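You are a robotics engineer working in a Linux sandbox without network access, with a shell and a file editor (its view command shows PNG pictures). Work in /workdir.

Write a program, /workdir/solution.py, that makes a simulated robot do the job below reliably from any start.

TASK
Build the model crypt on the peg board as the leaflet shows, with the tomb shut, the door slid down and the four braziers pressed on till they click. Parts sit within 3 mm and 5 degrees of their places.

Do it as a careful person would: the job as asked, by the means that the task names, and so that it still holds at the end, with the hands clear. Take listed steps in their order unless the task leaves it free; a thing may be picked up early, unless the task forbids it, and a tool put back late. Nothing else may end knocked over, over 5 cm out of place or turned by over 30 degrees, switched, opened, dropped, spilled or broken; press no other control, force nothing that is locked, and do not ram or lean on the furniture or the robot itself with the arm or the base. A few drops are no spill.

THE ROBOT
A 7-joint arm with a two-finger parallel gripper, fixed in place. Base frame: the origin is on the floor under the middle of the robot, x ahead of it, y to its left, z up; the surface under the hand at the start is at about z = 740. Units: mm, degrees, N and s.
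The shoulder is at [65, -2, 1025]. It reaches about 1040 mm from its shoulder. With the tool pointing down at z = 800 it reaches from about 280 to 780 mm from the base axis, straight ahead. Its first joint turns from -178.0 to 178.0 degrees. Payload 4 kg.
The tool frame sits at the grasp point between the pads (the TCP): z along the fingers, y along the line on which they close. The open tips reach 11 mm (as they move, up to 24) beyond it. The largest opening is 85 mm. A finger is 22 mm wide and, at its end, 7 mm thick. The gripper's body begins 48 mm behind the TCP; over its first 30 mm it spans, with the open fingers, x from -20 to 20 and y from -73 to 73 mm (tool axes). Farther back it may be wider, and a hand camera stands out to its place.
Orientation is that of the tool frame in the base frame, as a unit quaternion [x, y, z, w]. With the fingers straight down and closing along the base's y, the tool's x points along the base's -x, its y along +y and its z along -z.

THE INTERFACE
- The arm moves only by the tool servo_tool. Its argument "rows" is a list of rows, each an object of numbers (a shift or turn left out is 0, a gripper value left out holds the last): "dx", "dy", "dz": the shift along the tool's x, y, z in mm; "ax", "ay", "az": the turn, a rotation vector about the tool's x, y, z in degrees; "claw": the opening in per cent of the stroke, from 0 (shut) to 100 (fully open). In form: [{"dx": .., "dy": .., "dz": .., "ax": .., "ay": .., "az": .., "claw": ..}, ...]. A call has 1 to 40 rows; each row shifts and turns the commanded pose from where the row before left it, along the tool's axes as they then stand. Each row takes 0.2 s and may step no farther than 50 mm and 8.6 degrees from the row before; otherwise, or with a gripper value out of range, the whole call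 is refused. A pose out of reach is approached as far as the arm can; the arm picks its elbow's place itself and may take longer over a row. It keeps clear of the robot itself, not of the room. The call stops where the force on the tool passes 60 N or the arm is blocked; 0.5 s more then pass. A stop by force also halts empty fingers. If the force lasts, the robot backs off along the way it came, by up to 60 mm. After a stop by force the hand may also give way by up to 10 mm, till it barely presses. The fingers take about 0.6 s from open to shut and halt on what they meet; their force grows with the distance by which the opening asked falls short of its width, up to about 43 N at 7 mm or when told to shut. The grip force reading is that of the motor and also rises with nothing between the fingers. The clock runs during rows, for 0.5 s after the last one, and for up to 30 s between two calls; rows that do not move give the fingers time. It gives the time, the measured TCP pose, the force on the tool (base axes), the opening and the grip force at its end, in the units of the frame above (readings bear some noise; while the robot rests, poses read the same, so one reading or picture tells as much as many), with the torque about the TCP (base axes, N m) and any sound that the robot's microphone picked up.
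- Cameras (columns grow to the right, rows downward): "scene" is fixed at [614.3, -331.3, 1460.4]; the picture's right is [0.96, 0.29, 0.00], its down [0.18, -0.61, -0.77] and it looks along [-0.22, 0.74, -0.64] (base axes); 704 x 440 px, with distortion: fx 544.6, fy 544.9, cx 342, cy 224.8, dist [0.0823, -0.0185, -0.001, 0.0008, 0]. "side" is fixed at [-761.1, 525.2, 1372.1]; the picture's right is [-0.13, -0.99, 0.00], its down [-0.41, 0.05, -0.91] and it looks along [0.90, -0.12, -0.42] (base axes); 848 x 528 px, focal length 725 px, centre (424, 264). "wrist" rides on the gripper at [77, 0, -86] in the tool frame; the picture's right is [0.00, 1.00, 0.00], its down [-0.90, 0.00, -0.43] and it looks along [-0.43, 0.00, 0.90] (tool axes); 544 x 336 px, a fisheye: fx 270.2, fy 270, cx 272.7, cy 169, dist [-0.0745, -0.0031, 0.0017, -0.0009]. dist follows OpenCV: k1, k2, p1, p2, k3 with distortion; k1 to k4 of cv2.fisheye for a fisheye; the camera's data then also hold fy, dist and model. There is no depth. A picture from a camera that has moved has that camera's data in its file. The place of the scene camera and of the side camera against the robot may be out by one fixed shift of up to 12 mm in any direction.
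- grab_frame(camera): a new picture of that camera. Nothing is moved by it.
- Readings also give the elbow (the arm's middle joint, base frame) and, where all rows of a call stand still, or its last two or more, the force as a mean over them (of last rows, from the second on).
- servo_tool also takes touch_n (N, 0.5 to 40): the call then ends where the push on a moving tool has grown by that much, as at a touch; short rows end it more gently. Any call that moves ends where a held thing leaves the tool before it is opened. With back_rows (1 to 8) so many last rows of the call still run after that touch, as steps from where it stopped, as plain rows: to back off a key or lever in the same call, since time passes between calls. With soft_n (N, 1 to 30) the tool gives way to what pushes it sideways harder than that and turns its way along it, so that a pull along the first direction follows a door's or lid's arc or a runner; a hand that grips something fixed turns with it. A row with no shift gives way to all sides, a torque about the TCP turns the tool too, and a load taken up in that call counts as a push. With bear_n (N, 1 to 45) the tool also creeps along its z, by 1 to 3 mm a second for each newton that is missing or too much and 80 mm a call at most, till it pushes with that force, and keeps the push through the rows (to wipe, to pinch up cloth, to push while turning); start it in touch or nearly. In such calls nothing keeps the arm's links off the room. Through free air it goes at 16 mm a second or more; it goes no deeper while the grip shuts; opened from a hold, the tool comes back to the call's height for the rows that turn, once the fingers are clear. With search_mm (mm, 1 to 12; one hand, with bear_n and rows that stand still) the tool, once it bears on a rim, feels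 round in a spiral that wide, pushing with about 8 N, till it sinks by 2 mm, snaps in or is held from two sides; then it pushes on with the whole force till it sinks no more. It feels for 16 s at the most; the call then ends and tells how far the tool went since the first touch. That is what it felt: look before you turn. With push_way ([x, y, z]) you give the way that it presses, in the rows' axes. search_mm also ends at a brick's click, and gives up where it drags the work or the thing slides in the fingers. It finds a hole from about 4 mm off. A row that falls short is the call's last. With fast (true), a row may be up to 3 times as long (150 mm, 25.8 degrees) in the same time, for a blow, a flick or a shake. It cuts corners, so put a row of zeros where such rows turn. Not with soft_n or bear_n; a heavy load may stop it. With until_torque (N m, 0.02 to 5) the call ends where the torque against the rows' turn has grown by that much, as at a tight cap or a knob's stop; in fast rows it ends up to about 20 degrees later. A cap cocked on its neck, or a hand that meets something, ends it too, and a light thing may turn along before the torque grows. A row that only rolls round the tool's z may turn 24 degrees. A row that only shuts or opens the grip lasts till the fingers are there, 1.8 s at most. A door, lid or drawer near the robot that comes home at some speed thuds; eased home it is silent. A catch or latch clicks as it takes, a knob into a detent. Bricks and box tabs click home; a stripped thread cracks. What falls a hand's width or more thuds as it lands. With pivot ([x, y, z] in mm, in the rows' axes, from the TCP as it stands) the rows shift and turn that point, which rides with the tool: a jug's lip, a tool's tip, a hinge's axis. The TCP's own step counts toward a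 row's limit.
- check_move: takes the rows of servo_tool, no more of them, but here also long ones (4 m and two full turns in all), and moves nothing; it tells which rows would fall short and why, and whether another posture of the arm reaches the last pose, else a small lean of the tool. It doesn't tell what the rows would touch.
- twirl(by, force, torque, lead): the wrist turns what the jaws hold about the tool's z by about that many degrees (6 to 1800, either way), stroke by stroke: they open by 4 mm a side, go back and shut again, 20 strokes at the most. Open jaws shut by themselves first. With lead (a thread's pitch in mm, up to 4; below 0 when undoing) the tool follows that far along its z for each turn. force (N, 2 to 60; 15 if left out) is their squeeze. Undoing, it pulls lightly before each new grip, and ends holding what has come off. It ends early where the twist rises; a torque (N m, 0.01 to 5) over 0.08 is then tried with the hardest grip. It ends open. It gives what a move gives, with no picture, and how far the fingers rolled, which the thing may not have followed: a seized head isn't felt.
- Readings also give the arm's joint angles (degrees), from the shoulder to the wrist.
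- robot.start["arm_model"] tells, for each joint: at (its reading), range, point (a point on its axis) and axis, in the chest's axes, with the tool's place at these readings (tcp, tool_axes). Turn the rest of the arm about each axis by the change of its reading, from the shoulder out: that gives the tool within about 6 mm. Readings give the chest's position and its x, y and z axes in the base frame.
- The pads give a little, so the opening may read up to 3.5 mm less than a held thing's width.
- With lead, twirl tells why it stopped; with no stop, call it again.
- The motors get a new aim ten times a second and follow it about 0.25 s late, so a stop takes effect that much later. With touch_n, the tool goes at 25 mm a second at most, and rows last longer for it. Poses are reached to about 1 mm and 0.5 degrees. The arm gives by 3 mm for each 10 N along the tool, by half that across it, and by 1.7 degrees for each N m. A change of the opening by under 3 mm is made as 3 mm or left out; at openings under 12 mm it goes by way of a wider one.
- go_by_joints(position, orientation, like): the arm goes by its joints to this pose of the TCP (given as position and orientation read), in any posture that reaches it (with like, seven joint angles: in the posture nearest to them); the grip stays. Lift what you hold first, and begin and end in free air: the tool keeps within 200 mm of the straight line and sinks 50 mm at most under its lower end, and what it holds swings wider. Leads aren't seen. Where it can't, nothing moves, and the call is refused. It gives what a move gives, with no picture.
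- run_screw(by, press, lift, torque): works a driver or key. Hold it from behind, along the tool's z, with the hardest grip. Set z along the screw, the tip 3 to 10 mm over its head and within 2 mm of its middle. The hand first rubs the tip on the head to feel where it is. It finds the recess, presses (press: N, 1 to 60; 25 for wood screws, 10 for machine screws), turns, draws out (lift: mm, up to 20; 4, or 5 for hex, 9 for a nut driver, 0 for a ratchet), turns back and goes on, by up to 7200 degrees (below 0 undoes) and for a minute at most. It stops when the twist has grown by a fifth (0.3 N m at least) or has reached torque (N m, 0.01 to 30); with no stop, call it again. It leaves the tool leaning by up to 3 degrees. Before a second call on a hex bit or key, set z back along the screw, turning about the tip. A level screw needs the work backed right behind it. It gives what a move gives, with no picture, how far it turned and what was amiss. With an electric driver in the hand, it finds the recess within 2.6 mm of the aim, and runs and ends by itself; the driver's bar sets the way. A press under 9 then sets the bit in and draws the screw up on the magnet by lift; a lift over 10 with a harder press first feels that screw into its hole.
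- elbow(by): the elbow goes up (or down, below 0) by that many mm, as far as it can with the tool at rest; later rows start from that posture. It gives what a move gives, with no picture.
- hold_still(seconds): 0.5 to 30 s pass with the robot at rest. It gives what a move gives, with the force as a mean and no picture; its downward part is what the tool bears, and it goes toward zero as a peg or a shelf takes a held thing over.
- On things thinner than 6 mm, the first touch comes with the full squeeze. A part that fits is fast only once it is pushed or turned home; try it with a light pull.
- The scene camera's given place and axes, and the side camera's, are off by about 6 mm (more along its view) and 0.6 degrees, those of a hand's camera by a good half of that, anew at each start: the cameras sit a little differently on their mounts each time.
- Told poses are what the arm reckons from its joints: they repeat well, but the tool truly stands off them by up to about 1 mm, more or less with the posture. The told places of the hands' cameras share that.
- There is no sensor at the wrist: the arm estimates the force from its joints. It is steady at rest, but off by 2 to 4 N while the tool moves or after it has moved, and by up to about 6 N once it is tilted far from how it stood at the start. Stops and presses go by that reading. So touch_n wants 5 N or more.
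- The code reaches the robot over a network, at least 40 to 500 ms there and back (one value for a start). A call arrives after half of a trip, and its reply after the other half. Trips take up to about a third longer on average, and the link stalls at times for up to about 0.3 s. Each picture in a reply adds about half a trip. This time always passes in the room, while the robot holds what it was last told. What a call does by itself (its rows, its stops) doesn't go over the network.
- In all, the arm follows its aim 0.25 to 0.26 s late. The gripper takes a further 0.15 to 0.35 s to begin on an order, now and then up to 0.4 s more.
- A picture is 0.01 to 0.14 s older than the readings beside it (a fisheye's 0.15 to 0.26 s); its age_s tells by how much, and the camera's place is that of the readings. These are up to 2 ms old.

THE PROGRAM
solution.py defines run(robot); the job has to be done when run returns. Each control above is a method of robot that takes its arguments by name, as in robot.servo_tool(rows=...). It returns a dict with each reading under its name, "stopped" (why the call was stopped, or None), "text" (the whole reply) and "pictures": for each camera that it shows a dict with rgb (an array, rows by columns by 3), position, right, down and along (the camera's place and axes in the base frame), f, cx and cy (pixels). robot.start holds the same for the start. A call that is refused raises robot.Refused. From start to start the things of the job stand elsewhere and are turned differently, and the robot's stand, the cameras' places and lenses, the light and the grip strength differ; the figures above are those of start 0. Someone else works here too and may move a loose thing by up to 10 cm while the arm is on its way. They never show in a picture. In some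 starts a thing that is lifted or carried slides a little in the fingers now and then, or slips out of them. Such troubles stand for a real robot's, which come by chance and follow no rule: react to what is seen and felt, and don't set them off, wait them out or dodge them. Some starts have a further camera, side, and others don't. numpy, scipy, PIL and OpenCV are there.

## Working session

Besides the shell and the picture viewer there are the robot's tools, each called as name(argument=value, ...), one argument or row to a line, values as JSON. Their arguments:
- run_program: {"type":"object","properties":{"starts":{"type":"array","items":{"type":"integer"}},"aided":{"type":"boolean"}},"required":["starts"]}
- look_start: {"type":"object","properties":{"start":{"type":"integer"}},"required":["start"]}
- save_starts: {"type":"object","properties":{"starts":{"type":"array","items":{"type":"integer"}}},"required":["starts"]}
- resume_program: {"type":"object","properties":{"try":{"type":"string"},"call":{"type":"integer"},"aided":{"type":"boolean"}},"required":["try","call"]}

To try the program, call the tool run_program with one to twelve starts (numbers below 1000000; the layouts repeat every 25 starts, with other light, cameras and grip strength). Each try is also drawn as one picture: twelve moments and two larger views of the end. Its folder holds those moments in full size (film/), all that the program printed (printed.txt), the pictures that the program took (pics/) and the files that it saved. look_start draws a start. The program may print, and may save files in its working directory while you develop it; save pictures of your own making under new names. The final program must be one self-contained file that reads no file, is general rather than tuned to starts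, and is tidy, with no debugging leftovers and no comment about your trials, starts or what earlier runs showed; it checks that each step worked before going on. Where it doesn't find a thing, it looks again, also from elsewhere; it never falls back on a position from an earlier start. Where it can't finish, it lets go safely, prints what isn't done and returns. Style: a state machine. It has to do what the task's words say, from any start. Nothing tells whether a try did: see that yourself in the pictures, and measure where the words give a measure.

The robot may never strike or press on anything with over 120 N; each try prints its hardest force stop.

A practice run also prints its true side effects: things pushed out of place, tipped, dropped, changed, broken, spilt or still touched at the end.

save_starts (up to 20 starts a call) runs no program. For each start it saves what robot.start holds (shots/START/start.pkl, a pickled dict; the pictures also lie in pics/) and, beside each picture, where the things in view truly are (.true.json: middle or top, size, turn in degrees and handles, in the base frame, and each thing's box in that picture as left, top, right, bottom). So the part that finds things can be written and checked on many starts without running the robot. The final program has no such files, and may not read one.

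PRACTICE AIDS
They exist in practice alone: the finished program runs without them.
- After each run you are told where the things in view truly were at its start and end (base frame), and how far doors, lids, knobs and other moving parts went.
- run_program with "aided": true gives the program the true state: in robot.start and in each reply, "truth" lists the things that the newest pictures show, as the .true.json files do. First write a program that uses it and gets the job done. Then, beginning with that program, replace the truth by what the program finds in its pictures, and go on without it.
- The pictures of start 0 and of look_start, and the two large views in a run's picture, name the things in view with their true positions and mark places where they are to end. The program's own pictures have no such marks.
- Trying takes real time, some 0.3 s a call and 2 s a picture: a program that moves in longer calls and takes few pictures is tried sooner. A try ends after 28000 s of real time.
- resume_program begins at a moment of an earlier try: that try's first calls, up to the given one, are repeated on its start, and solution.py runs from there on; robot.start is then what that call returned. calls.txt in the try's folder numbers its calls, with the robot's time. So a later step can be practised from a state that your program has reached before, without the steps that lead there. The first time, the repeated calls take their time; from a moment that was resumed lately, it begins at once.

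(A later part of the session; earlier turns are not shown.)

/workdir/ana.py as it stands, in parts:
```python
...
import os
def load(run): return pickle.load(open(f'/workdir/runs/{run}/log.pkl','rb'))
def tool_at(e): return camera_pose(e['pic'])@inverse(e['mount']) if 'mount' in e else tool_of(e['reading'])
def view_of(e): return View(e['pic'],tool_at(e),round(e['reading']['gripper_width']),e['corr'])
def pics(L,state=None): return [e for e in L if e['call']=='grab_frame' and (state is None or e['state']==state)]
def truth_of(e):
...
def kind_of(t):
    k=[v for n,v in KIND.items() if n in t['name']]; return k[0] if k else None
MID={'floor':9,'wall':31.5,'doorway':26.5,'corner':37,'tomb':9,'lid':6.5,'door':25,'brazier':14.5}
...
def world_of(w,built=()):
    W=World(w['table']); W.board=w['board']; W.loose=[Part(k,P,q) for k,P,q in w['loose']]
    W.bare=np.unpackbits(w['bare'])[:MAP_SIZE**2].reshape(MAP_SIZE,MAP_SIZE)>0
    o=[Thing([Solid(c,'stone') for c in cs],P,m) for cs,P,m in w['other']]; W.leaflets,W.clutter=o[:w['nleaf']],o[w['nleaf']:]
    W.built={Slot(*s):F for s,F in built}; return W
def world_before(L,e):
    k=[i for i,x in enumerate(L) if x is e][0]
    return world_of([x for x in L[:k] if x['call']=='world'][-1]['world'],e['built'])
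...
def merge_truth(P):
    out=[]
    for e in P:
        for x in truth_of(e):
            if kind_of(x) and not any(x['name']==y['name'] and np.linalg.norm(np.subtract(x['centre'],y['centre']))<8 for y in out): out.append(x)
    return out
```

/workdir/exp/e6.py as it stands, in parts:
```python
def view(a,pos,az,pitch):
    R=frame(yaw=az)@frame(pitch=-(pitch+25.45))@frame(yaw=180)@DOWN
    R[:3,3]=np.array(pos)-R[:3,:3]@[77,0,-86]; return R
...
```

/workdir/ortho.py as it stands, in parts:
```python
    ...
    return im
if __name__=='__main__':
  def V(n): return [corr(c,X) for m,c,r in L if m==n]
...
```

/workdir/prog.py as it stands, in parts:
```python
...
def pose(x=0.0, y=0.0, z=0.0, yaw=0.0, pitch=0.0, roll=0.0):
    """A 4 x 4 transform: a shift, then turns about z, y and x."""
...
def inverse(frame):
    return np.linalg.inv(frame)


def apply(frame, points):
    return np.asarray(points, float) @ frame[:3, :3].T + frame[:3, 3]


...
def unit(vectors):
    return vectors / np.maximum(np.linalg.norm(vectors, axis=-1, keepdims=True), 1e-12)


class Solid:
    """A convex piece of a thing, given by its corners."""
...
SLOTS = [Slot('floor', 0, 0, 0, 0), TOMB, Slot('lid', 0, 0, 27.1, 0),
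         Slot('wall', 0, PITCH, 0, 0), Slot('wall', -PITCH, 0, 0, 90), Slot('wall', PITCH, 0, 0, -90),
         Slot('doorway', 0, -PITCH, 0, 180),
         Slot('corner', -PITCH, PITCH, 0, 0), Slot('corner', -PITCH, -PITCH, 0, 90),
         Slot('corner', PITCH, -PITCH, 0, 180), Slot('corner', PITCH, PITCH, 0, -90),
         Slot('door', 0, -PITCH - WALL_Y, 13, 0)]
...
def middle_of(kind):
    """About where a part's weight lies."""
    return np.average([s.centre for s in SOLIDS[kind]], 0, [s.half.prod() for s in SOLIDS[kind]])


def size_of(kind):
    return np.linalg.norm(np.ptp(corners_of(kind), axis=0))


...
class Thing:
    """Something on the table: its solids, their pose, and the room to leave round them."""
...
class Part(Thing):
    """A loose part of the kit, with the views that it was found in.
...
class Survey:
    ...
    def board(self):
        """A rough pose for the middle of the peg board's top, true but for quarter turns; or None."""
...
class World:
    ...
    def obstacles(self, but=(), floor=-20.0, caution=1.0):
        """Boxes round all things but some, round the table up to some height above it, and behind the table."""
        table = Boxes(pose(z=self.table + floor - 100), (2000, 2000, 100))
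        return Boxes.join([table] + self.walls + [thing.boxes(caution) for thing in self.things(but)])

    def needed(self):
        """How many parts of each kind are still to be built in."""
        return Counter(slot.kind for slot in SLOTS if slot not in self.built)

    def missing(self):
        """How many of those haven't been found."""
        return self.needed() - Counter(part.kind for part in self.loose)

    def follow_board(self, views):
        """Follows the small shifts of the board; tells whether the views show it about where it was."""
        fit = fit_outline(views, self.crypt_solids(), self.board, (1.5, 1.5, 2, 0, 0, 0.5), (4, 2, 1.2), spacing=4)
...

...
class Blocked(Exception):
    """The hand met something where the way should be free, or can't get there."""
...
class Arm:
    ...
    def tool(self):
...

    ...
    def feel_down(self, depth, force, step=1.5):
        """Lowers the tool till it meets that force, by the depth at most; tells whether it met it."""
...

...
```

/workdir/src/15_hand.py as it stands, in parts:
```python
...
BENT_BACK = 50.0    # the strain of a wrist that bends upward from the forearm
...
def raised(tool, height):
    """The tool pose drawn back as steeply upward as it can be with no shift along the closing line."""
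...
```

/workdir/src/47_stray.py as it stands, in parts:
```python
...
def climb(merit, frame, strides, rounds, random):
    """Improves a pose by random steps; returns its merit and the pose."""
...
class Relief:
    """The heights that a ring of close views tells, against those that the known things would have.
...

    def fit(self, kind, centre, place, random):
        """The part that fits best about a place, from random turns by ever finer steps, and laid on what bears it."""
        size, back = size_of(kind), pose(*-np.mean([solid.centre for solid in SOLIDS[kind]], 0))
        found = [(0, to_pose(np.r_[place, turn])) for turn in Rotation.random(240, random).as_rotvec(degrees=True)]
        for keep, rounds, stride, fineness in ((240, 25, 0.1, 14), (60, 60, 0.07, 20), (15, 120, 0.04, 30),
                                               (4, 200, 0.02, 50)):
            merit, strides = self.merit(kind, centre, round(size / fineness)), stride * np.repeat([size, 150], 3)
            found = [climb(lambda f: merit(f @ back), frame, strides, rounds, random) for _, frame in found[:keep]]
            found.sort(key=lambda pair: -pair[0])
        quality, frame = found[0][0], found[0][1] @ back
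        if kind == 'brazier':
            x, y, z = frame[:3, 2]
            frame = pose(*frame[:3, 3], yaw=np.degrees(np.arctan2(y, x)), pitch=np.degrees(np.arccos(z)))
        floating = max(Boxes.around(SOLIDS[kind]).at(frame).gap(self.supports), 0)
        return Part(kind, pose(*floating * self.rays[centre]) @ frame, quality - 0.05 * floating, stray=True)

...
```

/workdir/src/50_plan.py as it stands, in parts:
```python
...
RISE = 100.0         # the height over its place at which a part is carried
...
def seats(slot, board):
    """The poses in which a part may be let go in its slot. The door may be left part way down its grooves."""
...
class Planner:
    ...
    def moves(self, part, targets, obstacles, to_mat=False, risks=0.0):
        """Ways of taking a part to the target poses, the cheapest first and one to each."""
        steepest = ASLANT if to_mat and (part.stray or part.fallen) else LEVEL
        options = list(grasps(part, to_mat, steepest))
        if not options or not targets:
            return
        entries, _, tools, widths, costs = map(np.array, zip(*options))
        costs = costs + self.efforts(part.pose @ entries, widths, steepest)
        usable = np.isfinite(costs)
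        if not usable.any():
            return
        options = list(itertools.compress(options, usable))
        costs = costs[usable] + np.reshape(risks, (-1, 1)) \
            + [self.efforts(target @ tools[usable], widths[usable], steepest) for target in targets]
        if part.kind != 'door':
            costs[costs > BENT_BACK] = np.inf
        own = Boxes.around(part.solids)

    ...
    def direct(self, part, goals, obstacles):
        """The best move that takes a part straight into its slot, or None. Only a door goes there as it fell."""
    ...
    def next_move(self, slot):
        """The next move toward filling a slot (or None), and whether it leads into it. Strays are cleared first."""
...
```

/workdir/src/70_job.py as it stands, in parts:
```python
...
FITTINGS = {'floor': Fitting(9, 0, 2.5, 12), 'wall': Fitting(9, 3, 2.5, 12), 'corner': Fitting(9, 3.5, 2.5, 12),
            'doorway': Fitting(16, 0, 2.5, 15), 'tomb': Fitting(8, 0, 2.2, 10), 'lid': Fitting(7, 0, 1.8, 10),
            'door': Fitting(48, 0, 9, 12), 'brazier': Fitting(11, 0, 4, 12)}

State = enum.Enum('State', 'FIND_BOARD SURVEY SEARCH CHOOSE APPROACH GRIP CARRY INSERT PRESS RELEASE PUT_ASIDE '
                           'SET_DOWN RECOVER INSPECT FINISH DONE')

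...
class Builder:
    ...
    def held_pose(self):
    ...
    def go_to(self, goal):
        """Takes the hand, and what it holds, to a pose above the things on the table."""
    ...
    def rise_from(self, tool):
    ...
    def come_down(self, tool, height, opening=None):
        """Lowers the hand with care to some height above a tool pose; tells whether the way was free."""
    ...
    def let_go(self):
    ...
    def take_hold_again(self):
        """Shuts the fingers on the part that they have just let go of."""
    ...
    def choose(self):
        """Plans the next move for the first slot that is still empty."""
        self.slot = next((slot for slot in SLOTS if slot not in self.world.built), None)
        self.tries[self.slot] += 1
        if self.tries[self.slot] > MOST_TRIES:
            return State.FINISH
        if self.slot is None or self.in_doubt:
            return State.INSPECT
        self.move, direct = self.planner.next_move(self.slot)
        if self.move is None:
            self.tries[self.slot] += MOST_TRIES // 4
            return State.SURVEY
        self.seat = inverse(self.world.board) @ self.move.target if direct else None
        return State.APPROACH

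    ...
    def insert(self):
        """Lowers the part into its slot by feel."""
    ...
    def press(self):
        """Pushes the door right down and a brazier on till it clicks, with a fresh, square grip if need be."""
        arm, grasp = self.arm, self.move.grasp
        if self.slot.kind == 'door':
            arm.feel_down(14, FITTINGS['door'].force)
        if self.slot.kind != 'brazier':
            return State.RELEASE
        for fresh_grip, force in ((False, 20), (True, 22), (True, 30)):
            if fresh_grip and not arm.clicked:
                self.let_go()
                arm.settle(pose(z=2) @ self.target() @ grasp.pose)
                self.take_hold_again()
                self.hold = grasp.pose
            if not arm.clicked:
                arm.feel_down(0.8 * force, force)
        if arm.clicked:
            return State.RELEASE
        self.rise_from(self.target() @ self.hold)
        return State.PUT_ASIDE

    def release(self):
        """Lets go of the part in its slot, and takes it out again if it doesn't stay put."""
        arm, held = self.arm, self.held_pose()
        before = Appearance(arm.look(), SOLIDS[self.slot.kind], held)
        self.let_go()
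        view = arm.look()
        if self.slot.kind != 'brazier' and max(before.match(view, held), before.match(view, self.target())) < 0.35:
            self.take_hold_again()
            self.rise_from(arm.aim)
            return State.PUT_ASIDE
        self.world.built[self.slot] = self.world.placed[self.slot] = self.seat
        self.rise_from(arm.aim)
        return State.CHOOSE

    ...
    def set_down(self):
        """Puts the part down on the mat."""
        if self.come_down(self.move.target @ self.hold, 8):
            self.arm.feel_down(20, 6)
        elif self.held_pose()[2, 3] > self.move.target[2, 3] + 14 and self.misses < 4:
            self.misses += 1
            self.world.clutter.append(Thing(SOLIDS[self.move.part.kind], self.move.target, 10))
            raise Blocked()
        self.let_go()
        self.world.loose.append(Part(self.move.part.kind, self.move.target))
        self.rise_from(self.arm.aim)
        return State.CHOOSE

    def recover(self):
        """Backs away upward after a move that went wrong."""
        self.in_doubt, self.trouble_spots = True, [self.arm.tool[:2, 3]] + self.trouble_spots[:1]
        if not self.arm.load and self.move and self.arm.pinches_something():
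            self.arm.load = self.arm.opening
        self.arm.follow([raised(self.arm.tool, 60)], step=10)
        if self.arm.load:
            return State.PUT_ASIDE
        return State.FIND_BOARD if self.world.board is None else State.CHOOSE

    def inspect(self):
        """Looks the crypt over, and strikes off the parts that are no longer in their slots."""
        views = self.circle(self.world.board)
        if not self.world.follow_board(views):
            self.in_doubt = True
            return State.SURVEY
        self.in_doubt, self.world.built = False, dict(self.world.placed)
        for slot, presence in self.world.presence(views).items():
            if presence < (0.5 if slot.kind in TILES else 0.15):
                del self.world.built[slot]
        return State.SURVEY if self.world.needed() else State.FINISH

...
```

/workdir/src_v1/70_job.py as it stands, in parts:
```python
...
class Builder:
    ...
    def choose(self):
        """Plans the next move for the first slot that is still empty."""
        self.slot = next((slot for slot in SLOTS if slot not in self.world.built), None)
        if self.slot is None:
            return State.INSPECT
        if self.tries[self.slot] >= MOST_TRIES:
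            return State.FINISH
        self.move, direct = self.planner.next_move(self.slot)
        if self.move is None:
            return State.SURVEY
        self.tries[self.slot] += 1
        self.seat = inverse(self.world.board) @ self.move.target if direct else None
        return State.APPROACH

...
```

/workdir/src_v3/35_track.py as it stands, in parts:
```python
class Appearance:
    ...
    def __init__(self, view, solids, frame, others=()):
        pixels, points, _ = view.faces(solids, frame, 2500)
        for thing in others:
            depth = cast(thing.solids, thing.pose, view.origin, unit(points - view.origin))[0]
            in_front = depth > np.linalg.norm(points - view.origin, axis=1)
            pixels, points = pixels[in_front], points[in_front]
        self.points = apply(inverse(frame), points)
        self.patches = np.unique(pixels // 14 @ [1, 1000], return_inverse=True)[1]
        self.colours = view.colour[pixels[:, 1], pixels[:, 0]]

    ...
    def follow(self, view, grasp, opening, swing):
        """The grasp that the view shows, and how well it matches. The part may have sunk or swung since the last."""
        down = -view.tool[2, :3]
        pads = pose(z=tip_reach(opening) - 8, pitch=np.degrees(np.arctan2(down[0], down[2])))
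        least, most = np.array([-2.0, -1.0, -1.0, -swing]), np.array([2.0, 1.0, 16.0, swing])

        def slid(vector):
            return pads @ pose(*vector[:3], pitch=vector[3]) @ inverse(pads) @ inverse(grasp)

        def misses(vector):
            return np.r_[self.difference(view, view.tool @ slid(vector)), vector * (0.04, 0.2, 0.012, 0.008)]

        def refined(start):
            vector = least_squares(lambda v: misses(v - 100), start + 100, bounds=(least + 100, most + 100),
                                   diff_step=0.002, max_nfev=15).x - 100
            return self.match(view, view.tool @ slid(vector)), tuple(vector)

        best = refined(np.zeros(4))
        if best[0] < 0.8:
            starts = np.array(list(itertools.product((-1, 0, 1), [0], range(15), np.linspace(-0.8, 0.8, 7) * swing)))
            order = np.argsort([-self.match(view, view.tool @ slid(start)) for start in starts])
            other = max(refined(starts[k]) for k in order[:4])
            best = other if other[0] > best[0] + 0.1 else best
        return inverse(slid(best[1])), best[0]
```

```bash
cd /workdir; python - <<'E'
def sub(f,a,b,n=1):
    s=open(f).read(); assert s.count(a)>=1,(f,a); open(f,'w').write(s.replace(a,b) if n==0 else s.replace(a,b,n))
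def cut(f,a,b,new):
    s=open(f).read(); i=s.index(a); j=s.index(b,i); open(f,'w').write(s[:i]+new+s[j:])
P='src/50_plan.py'; J='src/70_job.py'; T='src/35_track.py'; S='src/47_stray.py'
sub(P,"usable = np.isfinite(costs)\n","usable = costs < BENT_BACK\n")
# tracker
sub(T,"        self.points = apply(inverse(frame), points)\n","        self.points, self.first_down = apply(inverse(frame), points), -view.tool[2]\n")
sub(T,"""        least, most = np.array([-2.0, -1.0, -1.0, -swing]), np.array([2.0, 1.0, 16.0, swing])
""","""        aside = 16 * self.first_down @ pads[:, 0]
        least, most = np.array([min(aside, -2), -1, -1, -swing]), np.array([max(aside, 2), 1, 16, swing])
""")
sub(T,"-view.tool[2]\n","-view.tool[2, :3]\n")
sub(T,"pads[:, 0]","pads[:3, 0]")
sub(T,"""            starts = np.array(list(itertools.product((-1, 0, 1), [0], range(15), np.linspace(-0.8, 0.8, 7) * swing)))
""","""            starts = np.array(list(itertools.product(np.arange(least[0] + 1, most[0]), [0], range(15),
                                                     np.linspace(-0.8, 0.8, 7) * swing)))
""")
# job flow
sub(J,"""        if self.slot is None or self.in_doubt:
            return State.INSPECT
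        self.move, direct = self.planner.next_move(self.slot)
""","""        if self.slot is None:
            return State.INSPECT if self.in_doubt else State.FINISH
        self.move, direct = self.planner.next_move(self.slot)
        if self.in_doubt and not (self.move and self.move.part.stray):
            return State.INSPECT
""")
sub(J,"return State.FIND_BOARD if self.world.board is None else State.CHOOSE","return State.FIND_BOARD if self.world.board is None else State.SURVEY")
sub(J,"        return State.SURVEY if self.world.needed() else State.FINISH","        return State.SURVEY if self.world.missing() else State.CHOOSE")
sub(J,"""        self.rise_from(self.arm.aim)
        return State.CHOOSE

    def recover""","""        self.rise_from(self.arm.aim)
        return State.SURVEY if self.in_doubt or self.world.loose[-1].fallen else State.CHOOSE

    def recover""")
sub(J,"""        arm, held = self.arm, self.held_pose()
        before =""","""        arm, held = self.arm, self.held_pose()
        if self.move.part.fallen:
            self.let_go()
            self.rise_from(arm.aim)
            return State.RETAKE
        before =""")
sub(J,"""        self.rise_from(arm.aim)
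        return State.CHOOSE

    def put_aside""","""        self.in_doubt |= not self.world.needed()
        self.rise_from(arm.aim)
        return State.CHOOSE

    def retake(self):
        \"\"\"Takes a door that went in by an awkward hold squarely by its lintel, so as to push it right down.\"\"\"
        door = Part('door', seats(self.slot, self.world.board)[0], in_slot=True)
        self.move, self.seat = self.planner.direct(door, [door.pose], self.world.obstacles()), inverse(self.world.board) @ door.pose
        if self.move is None:
            raise Blocked()
        self.hold, self.in_doubt = self.move.grasp.pose, True
        self.go_to(raised(door.pose @ self.hold, RISE))
        if not self.come_down(door.pose @ self.hold, 0, self.move.grasp.opening):
            raise Blocked()
        self.take_hold_again()
        return State.PRESS

    def put_aside""")
sub(J,"""GRIP CARRY INSERT PRESS RELEASE PUT_ASIDE '
                           'SET_DOWN""","""GRIP CARRY INSERT PRESS RELEASE RETAKE '
                           'PUT_ASIDE SET_DOWN""")
sub(J,"arm.feel_down(14, FITTINGS['door'].force)","arm.feel_down(25, FITTINGS['door'].force)")
sub(S,"    def fit(self,","""    def confirms(self, kind, frame, random):
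        \"\"\"Whether a part at that pose explains the views, and about as well as at any pose near it.\"\"\"
        middle, size = pose(*middle_of(kind)), size_of(kind)
        nearness = self.rays @ unit((frame @ middle)[:3, 3] - self.origin)
        merit = self.merit(kind, np.unravel_index(nearness.argmax(), nearness.shape), round(size / 50))
        near, far = (max(climb(lambda f: merit(f @ inverse(middle)), frame @ middle, stride * np.repeat([size, 150], 3), rounds, random)[0]
                         for _ in range(4)) for stride, rounds in ((0.01, 15), (0.05, 250)))
        return merit(frame), near, far

    def fit(self,""")
E
cat > /tmp/c1.py <<'E'
import sys; sys.path.insert(0,'/workdir')
from ana import *
def rings(L):
    out=[];cur=[]
    for e in L:
        if e['call']=='grab_frame':
            if e['state']=='search': cur.append(e)
            elif cur: out.append(cur); cur=[]
    return out+[cur]*bool(cur)
def fix(W,L):
    w=world_of([x for x in L if x['call']=='world'][0]['world'])
    W.fixtures=[Thing([Solid(s.corners,'wood' if s.half[2]<3.1 else 'stone') for s in t.solids],t.pose,t.margin) for t in w.clutter]
    W.top=np.zeros(W.bare.shape,np.uint8); cv2.fillConvexPoly(W.top,cv2.convexHull(cv2.findNonZero(np.uint8(w.bare))),1); return W
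if __name__=='__main__':
  run=sys.argv[1]; L=load(run); rng=np.random.default_rng(0)
  for R_ in rings(L):
    e=R_[0]
    if e['n'] not in map(int,sys.argv[2:]) and e['n']-1 not in map(int,sys.argv[2:]) and e['n']-2 not in map(int,sys.argv[2:]): continue
    V=[view_of(x) for x in R_[:9]]; W=fix(world_before(L,e),L); W.board=e['board']; W.follow_board(V); full=dict(W.built); T=merge_truth(R_[:9])
    struck=[s for s in SLOTS[:SLOTS.index(list(full)[-1])+1] if s not in full]
    for slot in struck+[s for s in (SLOTS[2],SLOTS[6],SLOTS[7],SLOTS[11],SLOTS[12]) if s in full]:
        seat=full.get(slot,pose(slot.x,slot.y,slot.z,slot.yaw)); W.built={s:F for s,F in full.items() if s!=slot}
        R=Relief(V,W,W.board[:2,3]); F=W.board@seat; c=apply(F,[0,0,MID[slot.kind]])
        x=min([t for t in T if kind_of(t)==slot.kind] or [None],key=lambda t:t and np.linalg.norm(t['centre']-c))
        m=pose(*middle_of(slot.kind)); G=F@m@pose(3,0,3,pitch=8)@inverse(m)
        print(e['n'],slot.kind,'struck'*(slot in struck),np.round(R.confirms(slot.kind,F,rng),2),'off:',np.round(R.confirms(slot.kind,G,rng),2),x and ((x['centre']-c).round(),x['tilt']),flush=True)
E
python -c "import dev"; (OMP_NUM_THREADS=1 python /tmp/c1.py 021_start1 835 980 > /tmp/o0 2>&1 &) ; sleep 2; OMP_NUM_THREADS=1 timeout 570 python /tmp/c1.py 021_start3 789 1149 1222; cat /tmp/o0
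```

```text
791 corner struck [0.71 0.89 1.26] off: [0.55 0.83 1.27] (array([-8.,  9.,  4.]), 10)
791 lid  [2.42 2.46 2.47] off: [1.84 2.26 2.47] (array([-0.,  0.,  0.]), 0)
791 doorway  [0.71 0.76 0.79] off: [0.69 0.77 0.79] (array([ 1.,  0., -1.]), 0)
791 corner  [1.51 1.54 1.54] off: [1.21 1.51 1.56] (array([ 1.,  0., -0.]), 0)
1151 doorway struck [0.31 0.33 0.4 ] off: [0.34 0.38 0.4 ] (array([ 1., -0., -1.]), 0)
1151 lid  [2.42 2.49 2.51] off: [1.93 2.33 2.51] (array([0., 0., 0.]), 0)
1151 corner  [1.51 1.53 1.54] off: [1.17 1.44 1.54] (array([ 1., -0., -0.]), 0)
1151 door  [1.08 1.15 1.17] off: [0.78 1.02 1.16] (array([-0.,  1., -0.]), 0)
1151 brazier  [1.91 1.97 2.04] off: [1.   1.24 2.04] (array([1., 0., 0.]), 0)
1224 doorway struck [0.5  0.54 0.54] off: [0.45 0.52 0.53] (array([ 1., -0., -1.]), 0)
1224 lid  [2.41 2.44 2.45] off: [1.65 2.32 2.44] (array([0., 0., 0.]), 0)
1224 corner  [1.49 1.51 1.52] off: [1.19 1.44 1.52] (array([ 1., -0., -0.]), 0)
1224 door  [1.11 1.15 1.16] off: [0.86 1.04 1.15] (array([ 1., -1., -0.]), 0)
1224 brazier  [1.88 1.89 1.93] off: [0.96 1.22 1.92] (array([1., 0., 0.]), 0)
837 doorway struck [0.47 0.5  0.53] off: [0.36 0.5  0.53] (array([ 1.,  0., -1.]), 0)
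837 lid  [2.27 2.37 2.39] off: [1.47 1.84 2.38] (array([0., 2., 0.]), 0)
837 corner  [1.6  1.61 1.63] off: [1.29 1.54 1.63] (array([-0.,  0., -0.]), 0)
982 doorway struck [-0.2  -0.17  0.94] off: [-0.13 -0.11  0.85] (array([ -67., -100.,  -15.]), 0)
982 corner struck [0.52 0.77 1.55] off: [0.27 0.52 1.55] (array([ 9., -6.,  4.]), 10)
982 lid  [1.9  1.95 1.97] off: [1.35 1.67 1.98] (array([0., 2., 0.]), 0)
982 corner  [1.45 1.54 1.54] off: [1.26 1.48 1.54] (array([-0.,  0., -0.]), 0)
```

```bash
cd /workdir && ls && wc -l src/*.py
```

```text
ana.py
brief.py
build.py
cal.pkl
cal0.npy
cal0.py
crop.py
dev.py
drops.pkl
exp
exp_drop.py
exp_fall.py
flow.sh
geo.py
mkdata.py
mkdrops.py
ortho.py
pics
prog.py
runs
shots
solution.py
spies.py
src
src_v1
src_v2
src_v3
start0
surveys.pkl
tail.py
truth.py
v
worlds.pkl
   167 src/00_head.py
   139 src/10_models.py
   107 src/15_hand.py
   181 src/20_view.py
    51 src/30_board.py
    56 src/35_track.py
   247 src/40_survey.py
   116 src/45_world.py
   134 src/47_stray.py
   285 src/50_plan.py
   120 src/60_arm.py
   392 src/70_job.py
  1995 total
```

```bash
cd /workdir && cat src/00_head.py src/10_models.py src/15_hand.py
```

```text
"""Builds the model crypt on the peg board, step by step as its leaflet shows.

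The hand's camera finds the parts by their outlines against the green mat. A planner
picks a grasp that is clear both where a part lies and where it belongs, and sets the
part down in between when there is none. Every step is checked by sight and by feel.
Lengths are in mm, angles in degrees, forces in N.
"""
import enum
import functools
import itertools
from collections import Counter, namedtuple

import cv2
import numpy as np
from scipy.optimize import least_squares
from scipy.spatial import ConvexHull
from scipy.spatial.transform import Rotation


# ---------------------------------------------------------------- poses and shapes

QUARTERS = (0, 90, 180, 270)


def pose(x=0.0, y=0.0, z=0.0, yaw=0.0, pitch=0.0, roll=0.0):
    """A 4 x 4 transform: a shift, then turns about z, y and x."""
    angles = np.radians([yaw, pitch, roll])
    (cz, cy, cx), (sz, sy, sx) = np.cos(angles), np.sin(angles)
    return np.array([[cz * cy, cz * sy * sx - sz * cx, cz * sy * cx + sz * sx, x],
                     [sz * cy, sz * sy * sx + cz * cx, sz * sy * cx - cz * sx, y],
                     [-sy, cy * sx, cy * cx, z],
                     [0.0, 0.0, 0.0, 1.0]])


def to_pose(vector):
    """The transform for a shift and a rotation vector."""
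    frame = np.eye(4)
    frame[:3, :3] = cv2.Rodrigues(np.radians(vector[3:]))[0]
    frame[:3, 3] = vector[:3]
    return frame


def to_vector(frame):
    """The shift and the rotation vector of a transform."""
    return np.r_[frame[:3, 3], Rotation.from_matrix(frame[:3, :3]).as_rotvec(degrees=True)]


def inverse(frame):
    return np.linalg.inv(frame)


def apply(frame, points):
    return np.asarray(points, float) @ frame[:3, :3].T + frame[:3, 3]


def distance(a, b):
    """How far apart two poses are, and by what angle they differ."""
    step = to_vector(inverse(a) @ b)
    return np.linalg.norm(step[:3]), np.linalg.norm(step[3:])


def unit(vectors):
    return vectors / np.maximum(np.linalg.norm(vectors, axis=-1, keepdims=True), 1e-12)


class Solid:
    """A convex piece of a thing, given by its corners."""

    def __init__(self, corners, material):
        self.corners = np.asarray(corners, float)
        self.material = material
        self.planes = np.unique(ConvexHull(self.corners).equations.round(5), axis=0)
        low, high = self.corners.min(0), self.corners.max(0)
        self.centre, self.half = (low + high) / 2, (high - low) / 2
        self.radius = np.linalg.norm(self.half)

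    def cast(self, origin, rays):
        """The distance at which each ray meets the solid; infinite for a miss."""
        depth = np.full(len(rays), np.inf)
        toward = self.centre - origin
        near = np.flatnonzero(rays @ toward > np.sqrt(max(toward @ toward - self.radius ** 2, 0)))
        slope = rays[near] @ self.planes[:, :3].T
        slope[np.abs(slope) < 1e-9] = 1e-9
        reach = -(self.planes[:, :3] @ origin + self.planes[:, 3]) / slope
        enter = np.where(slope < 0, reach, 0).max(1)
        leave = np.where(slope > 0, reach, np.inf).min(1)
        depth[near] = np.where(enter < leave, enter, np.inf)
        return depth

    def rim(self, origin, spacing):
        """Points along the outline seen from origin, each with its outward direction."""
        along = unit(self.centre - origin)
        across = unit(np.cross(along, [0.31, 0.52, 0.05]))
        rays = self.corners - origin
        flat = rays @ np.array([across, np.cross(along, across)]).T / np.maximum(rays @ along, 1)[:, None]
        ring = self.corners[cv2.convexHull(np.float32(flat * 1e3), returnPoints=False)[:, 0]]
        sides = np.roll(ring, -1, 0) - ring
        outward = unit(np.cross(ring - origin, sides))
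        outward *= np.sign(np.sum(outward * (ring - self.corners.mean(0)), 1))[:, None]
        lengths = np.linalg.norm(sides, axis=1)
        ends = np.cumsum(lengths)
        marks = np.arange(spacing / 2, ends[-1], spacing)
        side = np.searchsorted(ends, marks)
        share = 1 - (ends[side] - marks) / lengths[side]
        return ring[side] + share[:, None] * sides[side], outward[side]


def block(xs, ys, zs, material='stone'):
    return Solid(list(itertools.product(xs, ys, zs)), material)


def drum(radii, heights, material, x=0.0, y=0.0):
    """An upright round solid with the given radius at each height."""
    turn = np.linspace(0, 2 * np.pi, 16, endpoint=False)
    return Solid([(x + r * np.cos(a), y + r * np.sin(a), z) for r, z in zip(radii, heights) for a in turn],
                 material)


def cast(solids, frame, origin, rays):
    """For each ray the distance to the nearest of the posed solids, and that solid's number."""
    origin, rays = apply(inverse(frame), origin), rays @ frame[:3, :3]
    depths = np.array([solid.cast(origin, rays) for solid in solids])
    return depths.min(0), depths.argmin(0)


class Boxes:
    """Oriented boxes, for telling whether things would touch."""

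    def __init__(self, frames, halves):
        self.frames, self.halves = np.reshape(frames, (-1, 4, 4)), np.reshape(halves, (-1, 3))

    @staticmethod
    def around(solids, margin=0.0):
        return Boxes([pose(*s.centre) for s in solids], [s.half + margin for s in solids])

    @staticmethod
    def join(groups):
        return Boxes(np.concatenate([g.frames for g in groups]), np.concatenate([g.halves for g in groups]))

    def at(self, frames):
        """The boxes carried to one pose, or to each of several."""
        frames = np.reshape(frames, (-1, 1, 4, 4))
        return Boxes(frames @ self.frames, np.tile(self.halves, (len(frames), 1)))

    def corners(self):
        signs = np.array(list(itertools.product((-1, 1), repeat=3)))
        return (np.einsum('nij,nkj->nki', self.frames[:, :3, :3], self.halves[:, None] * signs)
                + self.frames[:, None, :3, 3]).reshape(-1, 3)

    def bounds(self):
        return self.frames[:, :3, 3], np.einsum('nij,nj->ni', np.abs(self.frames[:, :3, :3]), self.halves)

    def gap(self, other, enough=10.0):
        """The least gap to the other boxes, up to enough; below zero where they overlap."""
        (mine, my_size), (theirs, their_size) = self.bounds(), other.bounds()
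        a, b = np.nonzero(np.all(np.abs(mine[:, None] - theirs) < my_size[:, None] + their_size + enough, 2))
        if not len(a):
            return enough
        axes_a, axes_b = (f[:, :3, :3].transpose(0, 2, 1) for f in (self.frames[a], other.frames[b]))
        crossed = np.cross(axes_a[:, :, None], axes_b[:, None]).reshape(-1, 9, 3)
        axes = np.concatenate([axes_a, axes_b, unit(crossed + 1e-7 * axes_a[:, :1])], 1)
        apart = np.abs(np.einsum('nkj,nj->nk', axes, theirs[b] - mine[a]))
        for own, halves in ((axes_a, self.halves[a]), (axes_b, other.halves[b])):
            apart -= np.einsum('nki,ni->nk', np.abs(axes @ own.transpose(0, 2, 1)), halves)
        return min(enough, apart.max(1).min())


# ---------------------------------------------------------------- the kit

EDGE = 25.4          # half a tile
PITCH = 51.8         # from peg to peg
WALL_Y = 19.9        # the middle of a tile's wall
PIN = 17.4           # a corner's pin, from the middle of its tile
BOARD_HEIGHT = 14.0
BASE, STONES, THICK = (-EDGE, EDGE), (-24.7, 24.7), (15.1, 25.0)

TILE = [block(BASE, BASE, (0, 5), 'wood'), block(STONES, STONES, (5, 11.6))]
STAND = [block((-27.5, 27.5), (-18, 18), (-4, 20), 'wood')]
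PEGS = np.array([(i * PITCH, j * PITCH, 3.6) for i in (-1, 0, 1) for j in (-1, 0, 1)])
BOARD = [block((-92, 92), (-104, 92), (-BOARD_HEIGHT, 0), 'board'),
         block((-19, 19), (-103, -78), (0, 5)), block((-19, 19), (-91, -78), (5, 10))]
BOARD += [block((x - 6.5, x + 6.5), (y - 6.5, y + 6.5), (0, 5.5), 'cream') for x, y, _ in PEGS]

SOLIDS = {
    'floor': TILE + [block((-4.2, 4.2), (-11, 11), (11, 18))],
    'wall': TILE + [block(STONES, THICK, (11, 63))],
    'doorway': TILE + [block((side * 17, side * 24.2), (14.6, 25.2), (11, 52.5)) for side in (-1, 1)]
    + [block((side * 13.2, side * 17), (14.6, 25.2), (11, 52)) for side in (-1, 1)],
    'corner': TILE + [block((-25, 24.7), THICK, (11, 63)), block((-25, -15.1), (-24.7, 25), (11, 63)),
                      block((-25.1, -9.4), (9.4, 25.1), (11, 67)), drum((3, 3), (67, 74), 'stone', -PIN, PIN)],
    'tomb': [block((-12, 12), (-21, 21), (0, 3), 'cream')]
    + [block((side * 8, side * 12), (-21, 21), (3, 18), 'cream') for side in (-1, 1)]
    + [block((-8, 8), (side * 17, side * 21), (3, 18), 'cream') for side in (-1, 1)],
    'lid': [block((-7.5, 7.5), (-16.5, 16.5), (0, 4.3), 'cream'), block((-13, 13), (-22, 22), (4.3, 10.3), 'cream'),
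            Solid([(-7.5, 0, 10.3), (7.5, 0, 10.3), (0, -16, 10.3), (0, 16, 10.3), (0, 0, 13)], 'gold')],
    'door': [block((-15, 15), (-2, 2), (0, 40), 'plank'), block((-24.2, 24.2), (-4.9, 4.9), (40, 50.2))],
    'brazier': [drum((8, 8), (0, 11), 'black'), drum((8, 9, 9), (11, 15, 16.6), 'black'),
                drum((7.8, 6, 0.5), (16.6, 20, 29), 'flame')],
}
TILES = ('floor', 'wall', 'doorway', 'corner')
IN_STAND = pose(z=4)

Slot = namedtuple('Slot', 'kind x y z yaw')    # on the board: its origin is the centre peg, the doorstep is at -y
TOMB = Slot('tomb', 0, 0, 13, 0)
SLOTS = [Slot('floor', 0, 0, 0, 0), TOMB, Slot('lid', 0, 0, 27.1, 0),
         Slot('wall', 0, PITCH, 0, 0), Slot('wall', -PITCH, 0, 0, 90), Slot('wall', PITCH, 0, 0, -90),
         Slot('doorway', 0, -PITCH, 0, 180),
         Slot('corner', -PITCH, PITCH, 0, 0), Slot('corner', -PITCH, -PITCH, 0, 90),
         Slot('corner', PITCH, -PITCH, 0, 180), Slot('corner', PITCH, PITCH, 0, -90),
         Slot('door', 0, -PITCH - WALL_Y, 13, 0)]
SLOTS += [Slot('brazier', i * (PITCH + PIN), j * (PITCH + PIN), 67, 0) for i in (-1, 1) for j in (-1, 1)]
FLOOR_JOINTS = np.array([(x, -10.6, 12) for x in range(7, 23, 2)] + [(9.5, -y, 12) for y in range(13, 23, 2)])

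# Log ratios of red and blue to green and log brightness against the mat: their means, then their spreads.
MATERIALS = {
    'stone': ((0.0, 0.0, 0.25), (0.07, 0.08, 0.6)),
    'board': ((0.0, 0.02, -0.25), (0.07, 0.07, 0.3)),
    'cream': ((0.04, -0.16, 0.45), (0.08, 0.08, 0.6)),
    'wood': ((0.09, -0.28, 0.1), (0.15, 0.14, 0.6)),
    'gold': ((0.16, -0.52, 0.3), (0.15, 0.25, 0.6)),
    'plank': ((0.22, -0.33, -0.8), (0.15, 0.2, 0.5)),
    'black': ((-0.02, -0.06, -0.55), (0.17, 0.17, 0.45)),
    'flame': ((0.47, -0.72, 0.15), (0.22, 0.3, 0.5)),
}
TELLING_MATERIALS = {'tomb': 'cream', 'lid': 'gold', 'door': 'plank', 'brazier': 'flame'}


def corners_of(kind):
    return np.concatenate([solid.corners for solid in SOLIDS[kind]])


def middle_of(kind):
    """About where a part's weight lies."""
    return np.average([s.centre for s in SOLIDS[kind]], 0, [s.half.prod() for s in SOLIDS[kind]])


def size_of(kind):
    return np.linalg.norm(np.ptp(corners_of(kind), axis=0))


def area_of(kind):
    """The area that a part covers, on average over all sides."""
    return ConvexHull(corners_of(kind)).area / 4


def grounded(kind, frame):
    """A part's pose shifted so that it touches z = 0, with its middle over the origin."""
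    return pose(*-apply(frame, middle_of(kind))[:2], -apply(frame, corners_of(kind))[:, 2].min()) @ frame


@functools.lru_cache(maxsize=None)
def resting_poses(kind):
    """The ways in which a part can lie on a table at z = 0, its usual one first."""
    if kind == 'brazier':
        return [pose(z=9, pitch=84) @ pose(z=-14.5), pose()]
    middle, planes, rests = middle_of(kind), ConvexHull(corners_of(kind)).equations, [pose()]
    for plane in sorted(planes, key=lambda p: -p[:3] @ middle - p[3]):
        down, height = plane[:3], -plane[:3] @ middle - plane[3]
        foot = middle + height * down
        if (planes @ np.r_[foot, 1]).max() < 0.1 and all(rest[2, :3] @ down > -0.99 for rest in rests):
            rest = np.eye(4)
            rest[:3, :3] = Rotation.align_vectors([[0, 0, -1]], [down])[0].as_matrix()
            rests.append(grounded(kind, rest))
    return rests


def toppled(kind, frame):
    """The rest into which a part falls when it is let go on the table at a slant."""
    spokes, down = corners_of(kind) - middle_of(kind), -frame[2, :3]
    for _ in range(400):
        foot = spokes[(spokes @ down).argmax()]
        down = unit(down - 0.01 * unit(foot - (foot @ down) * down))
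    return min(resting_poses(kind), key=lambda rest: rest[2, :3] @ down)


class Thing:
    """Something on the table: its solids, their pose, and the room to leave round them."""

    def __init__(self, solids, frame, margin):
        self.solids, self.pose, self.margin = solids, frame, margin

    @property
    def place(self):
        return apply(self.pose, np.mean([s.centre for s in self.solids], 0))

    def boxes(self, caution=1.0):
        return Boxes.around(self.solids, caution * self.margin).at(self.pose)


class Part(Thing):
    """A loose part of the kit, with the views that it was found in.

    An upright door comes with its stand. A stray is a part that has fallen on or against other things.
    """

    def __init__(self, kind, frame, quality=0.0, views=(), stray=False):
        self.kind, self.quality, self.views, self.stray = kind, quality, list(views), stray
        self.fallen = kind != 'brazier' and frame[2, 2] < 0.99
        self.in_stand = kind == 'door' and not self.fallen and not stray
        super().__init__(SOLIDS[kind] + (STAND if self.in_stand else []), frame, 2.5)


USUAL_RESTS = [(kind, IN_STAND if kind == 'door' else resting_poses(kind)[0]) for kind in SOLIDS]
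FALLEN_RESTS = [(kind, rest) for kind in SOLIDS for rest in resting_poses(kind)[1:]]


# ---------------------------------------------------------------- the hand and the arm

CAMERA = pose(77, 0, -86, pitch=-25.45)    # in the tool's frame; it looks along its z
FULLY_OPEN = 85.0
PALM = block((-20, 20), (-40, 40), (-80, -48))
HOUSING = [PALM, block((-42, 42), (-42, 42), (-150, -78)),
           block((40, 98), (-20, 20), (-125, -72)), block((0, 90), (-50, 50), (-185, -135)),
           block((-74, -38), (-19, 19), (-130, -76)), block((-49, 49), (-35, 35), (-365, -140)),
           block((-35, 35), (-49, 49), (-365, -140)), block((-75, 75), (-75, 75), (-365, -255))]
SHOULDER = np.array([60.0, 0.0, 1024.8])
UPPER_ARM, FOREARM, HAND = 420.8, 314.3, 309.5

# The joints but the third, which stays near zero: the range that is used, and how wide its uneasy ends are.
LOWEST_JOINTS = np.array([-60, -60, 16, -100, 15, -162])
HIGHEST_JOINTS = np.array([150, 120, 138, 100, 110, 162])
UNEASY = np.array([10, 10, 20, 40, 15, 45])
BENT_BACK = 50.0    # the strain of a wrist that bends upward from the forearm


def bearing(point):
    """The direction in which the shoulder sees a point."""
    return np.degrees(np.arctan2(point[1] - SHOULDER[1], point[0] - SHOULDER[0]))


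def around_shoulder(radius, direction, z):
    return np.r_[SHOULDER[:2] + radius * pose(yaw=direction)[:2, 0], z]


def tip_reach(opening):
    """How far the finger tips stand out beyond the grasp point."""
    return np.sqrt(57.15 ** 2 - (opening / 2 - 4.9) ** 2) - 33.0


@functools.lru_cache(maxsize=None)
def finger_solids(opening):
    """Pads, their carriers and the links of both fingers, in the tool's frame."""
    face, tip = opening / 2, tip_reach(opening)
    solids = []
    for side in (-1, 1):
        for width, inner, outer, back, front in ((11, 0, 7.5, 38, 0), (13.5, 3, 14, 45, 19), (19.5, 1, 15, 58, 37),
                                                 (14, 10, 33, 60, 36)):
            solids.append(block((-width, width), (side * (face + inner), side * (face + outer)),
                                (tip - back, tip - front), 'black'))
        solids.append(block((-20, 20), (side * 8, side * (62 + opening / 8)), (-95, tip - 56), 'black'))
    return solids


@functools.lru_cache(maxsize=None)
def hand_boxes(opening):
    return Boxes.join([Boxes.around(finger_solids(opening)), Boxes.around(HOUSING, 3)])


@functools.lru_cache(maxsize=None)
def hand_corners(opening):
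    corners = hand_boxes(opening).corners()
    return corners[ConvexHull(corners).vertices]


def tool_pose(joints):
    swing, lift, bend, twist, flex, roll = joints
    return pose(*SHOULDER, yaw=swing, pitch=lift) @ pose(z=UPPER_ARM, pitch=bend) \
        @ pose(z=FOREARM, yaw=-twist, pitch=flex) @ pose(z=HAND, yaw=180 - roll)


def joints_for(tools):
    """The joint angles for one tool pose or for many, with the elbow up."""
    def corner(a, b, opposite):
        return np.arccos(np.clip((a ** 2 + b ** 2 - opposite ** 2) / (2 * a * b), -1, 1))

    wrist = tools[..., :3, 3] - HAND * tools[..., :3, 2] - SHOULDER
    span = np.linalg.norm(wrist, axis=-1)
    swing = np.arctan2(wrist[..., 1], wrist[..., 0])
    lift = np.arccos(wrist[..., 2] / span) - corner(UPPER_ARM, span, FOREARM)
    bend = np.pi - corner(UPPER_ARM, FOREARM, span)
    forearm = Rotation.from_euler('ZY', np.stack([swing, lift + bend], -1)).as_matrix()
    hand = np.swapaxes(forearm, -1, -2) @ tools[..., :3, :3]
    twist = -np.arctan2(hand[..., 1, 2], hand[..., 0, 2])
    flex = np.arccos(np.clip(hand[..., 2, 2], -1, 1))
    roll = np.arctan2(hand[..., 2, 1], hand[..., 2, 0])
    joints = np.degrees(np.stack([swing, lift, bend, twist, flex, roll], -1))
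    bent_back = (joints * [1, 1, 1, 1, -1, 1] + [180, 180, 180, 0, 180, 0]) % 360 - 180
    return np.where(np.abs(joints[..., 3:4]) > HIGHEST_JOINTS[3], bent_back, joints)


def strain(tools):
    """Zero for tool poses that the arm reaches with ease, more near its limits, infinite beyond them."""
    joints = joints_for(tools)
    bent_back, joints[..., 4] = joints[..., 4] < 0, np.abs(joints[..., 4])
    spare = np.minimum(joints - LOWEST_JOINTS, HIGHEST_JOINTS - joints) / UNEASY
    return np.where(spare.min(-1) < 0, np.inf, np.sum(np.clip(1 - spare, 0, 1) ** 2, -1) + BENT_BACK * bent_back)


def leaned(tool):
    """The tool pose, leaning about its grasp point as far as it takes to bring the wrist within reach."""
    radial = pose(*tool[:3, 3], yaw=bearing(tool[:3, 3]))
    for lean in np.arange(0, 45, 0.5):
        result = radial @ pose(pitch=-lean) @ inverse(radial) @ tool
        if joints_for(result)[2] >= LOWEST_JOINTS[2]:
            break
    return result


def raised(tool, height):
    """The tool pose drawn back as steeply upward as it can be with no shift along the closing line."""
    return leaned(pose(*height * unit([0, 0, 1] - tool[2, 1] * tool[:3, 1])) @ tool)
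```

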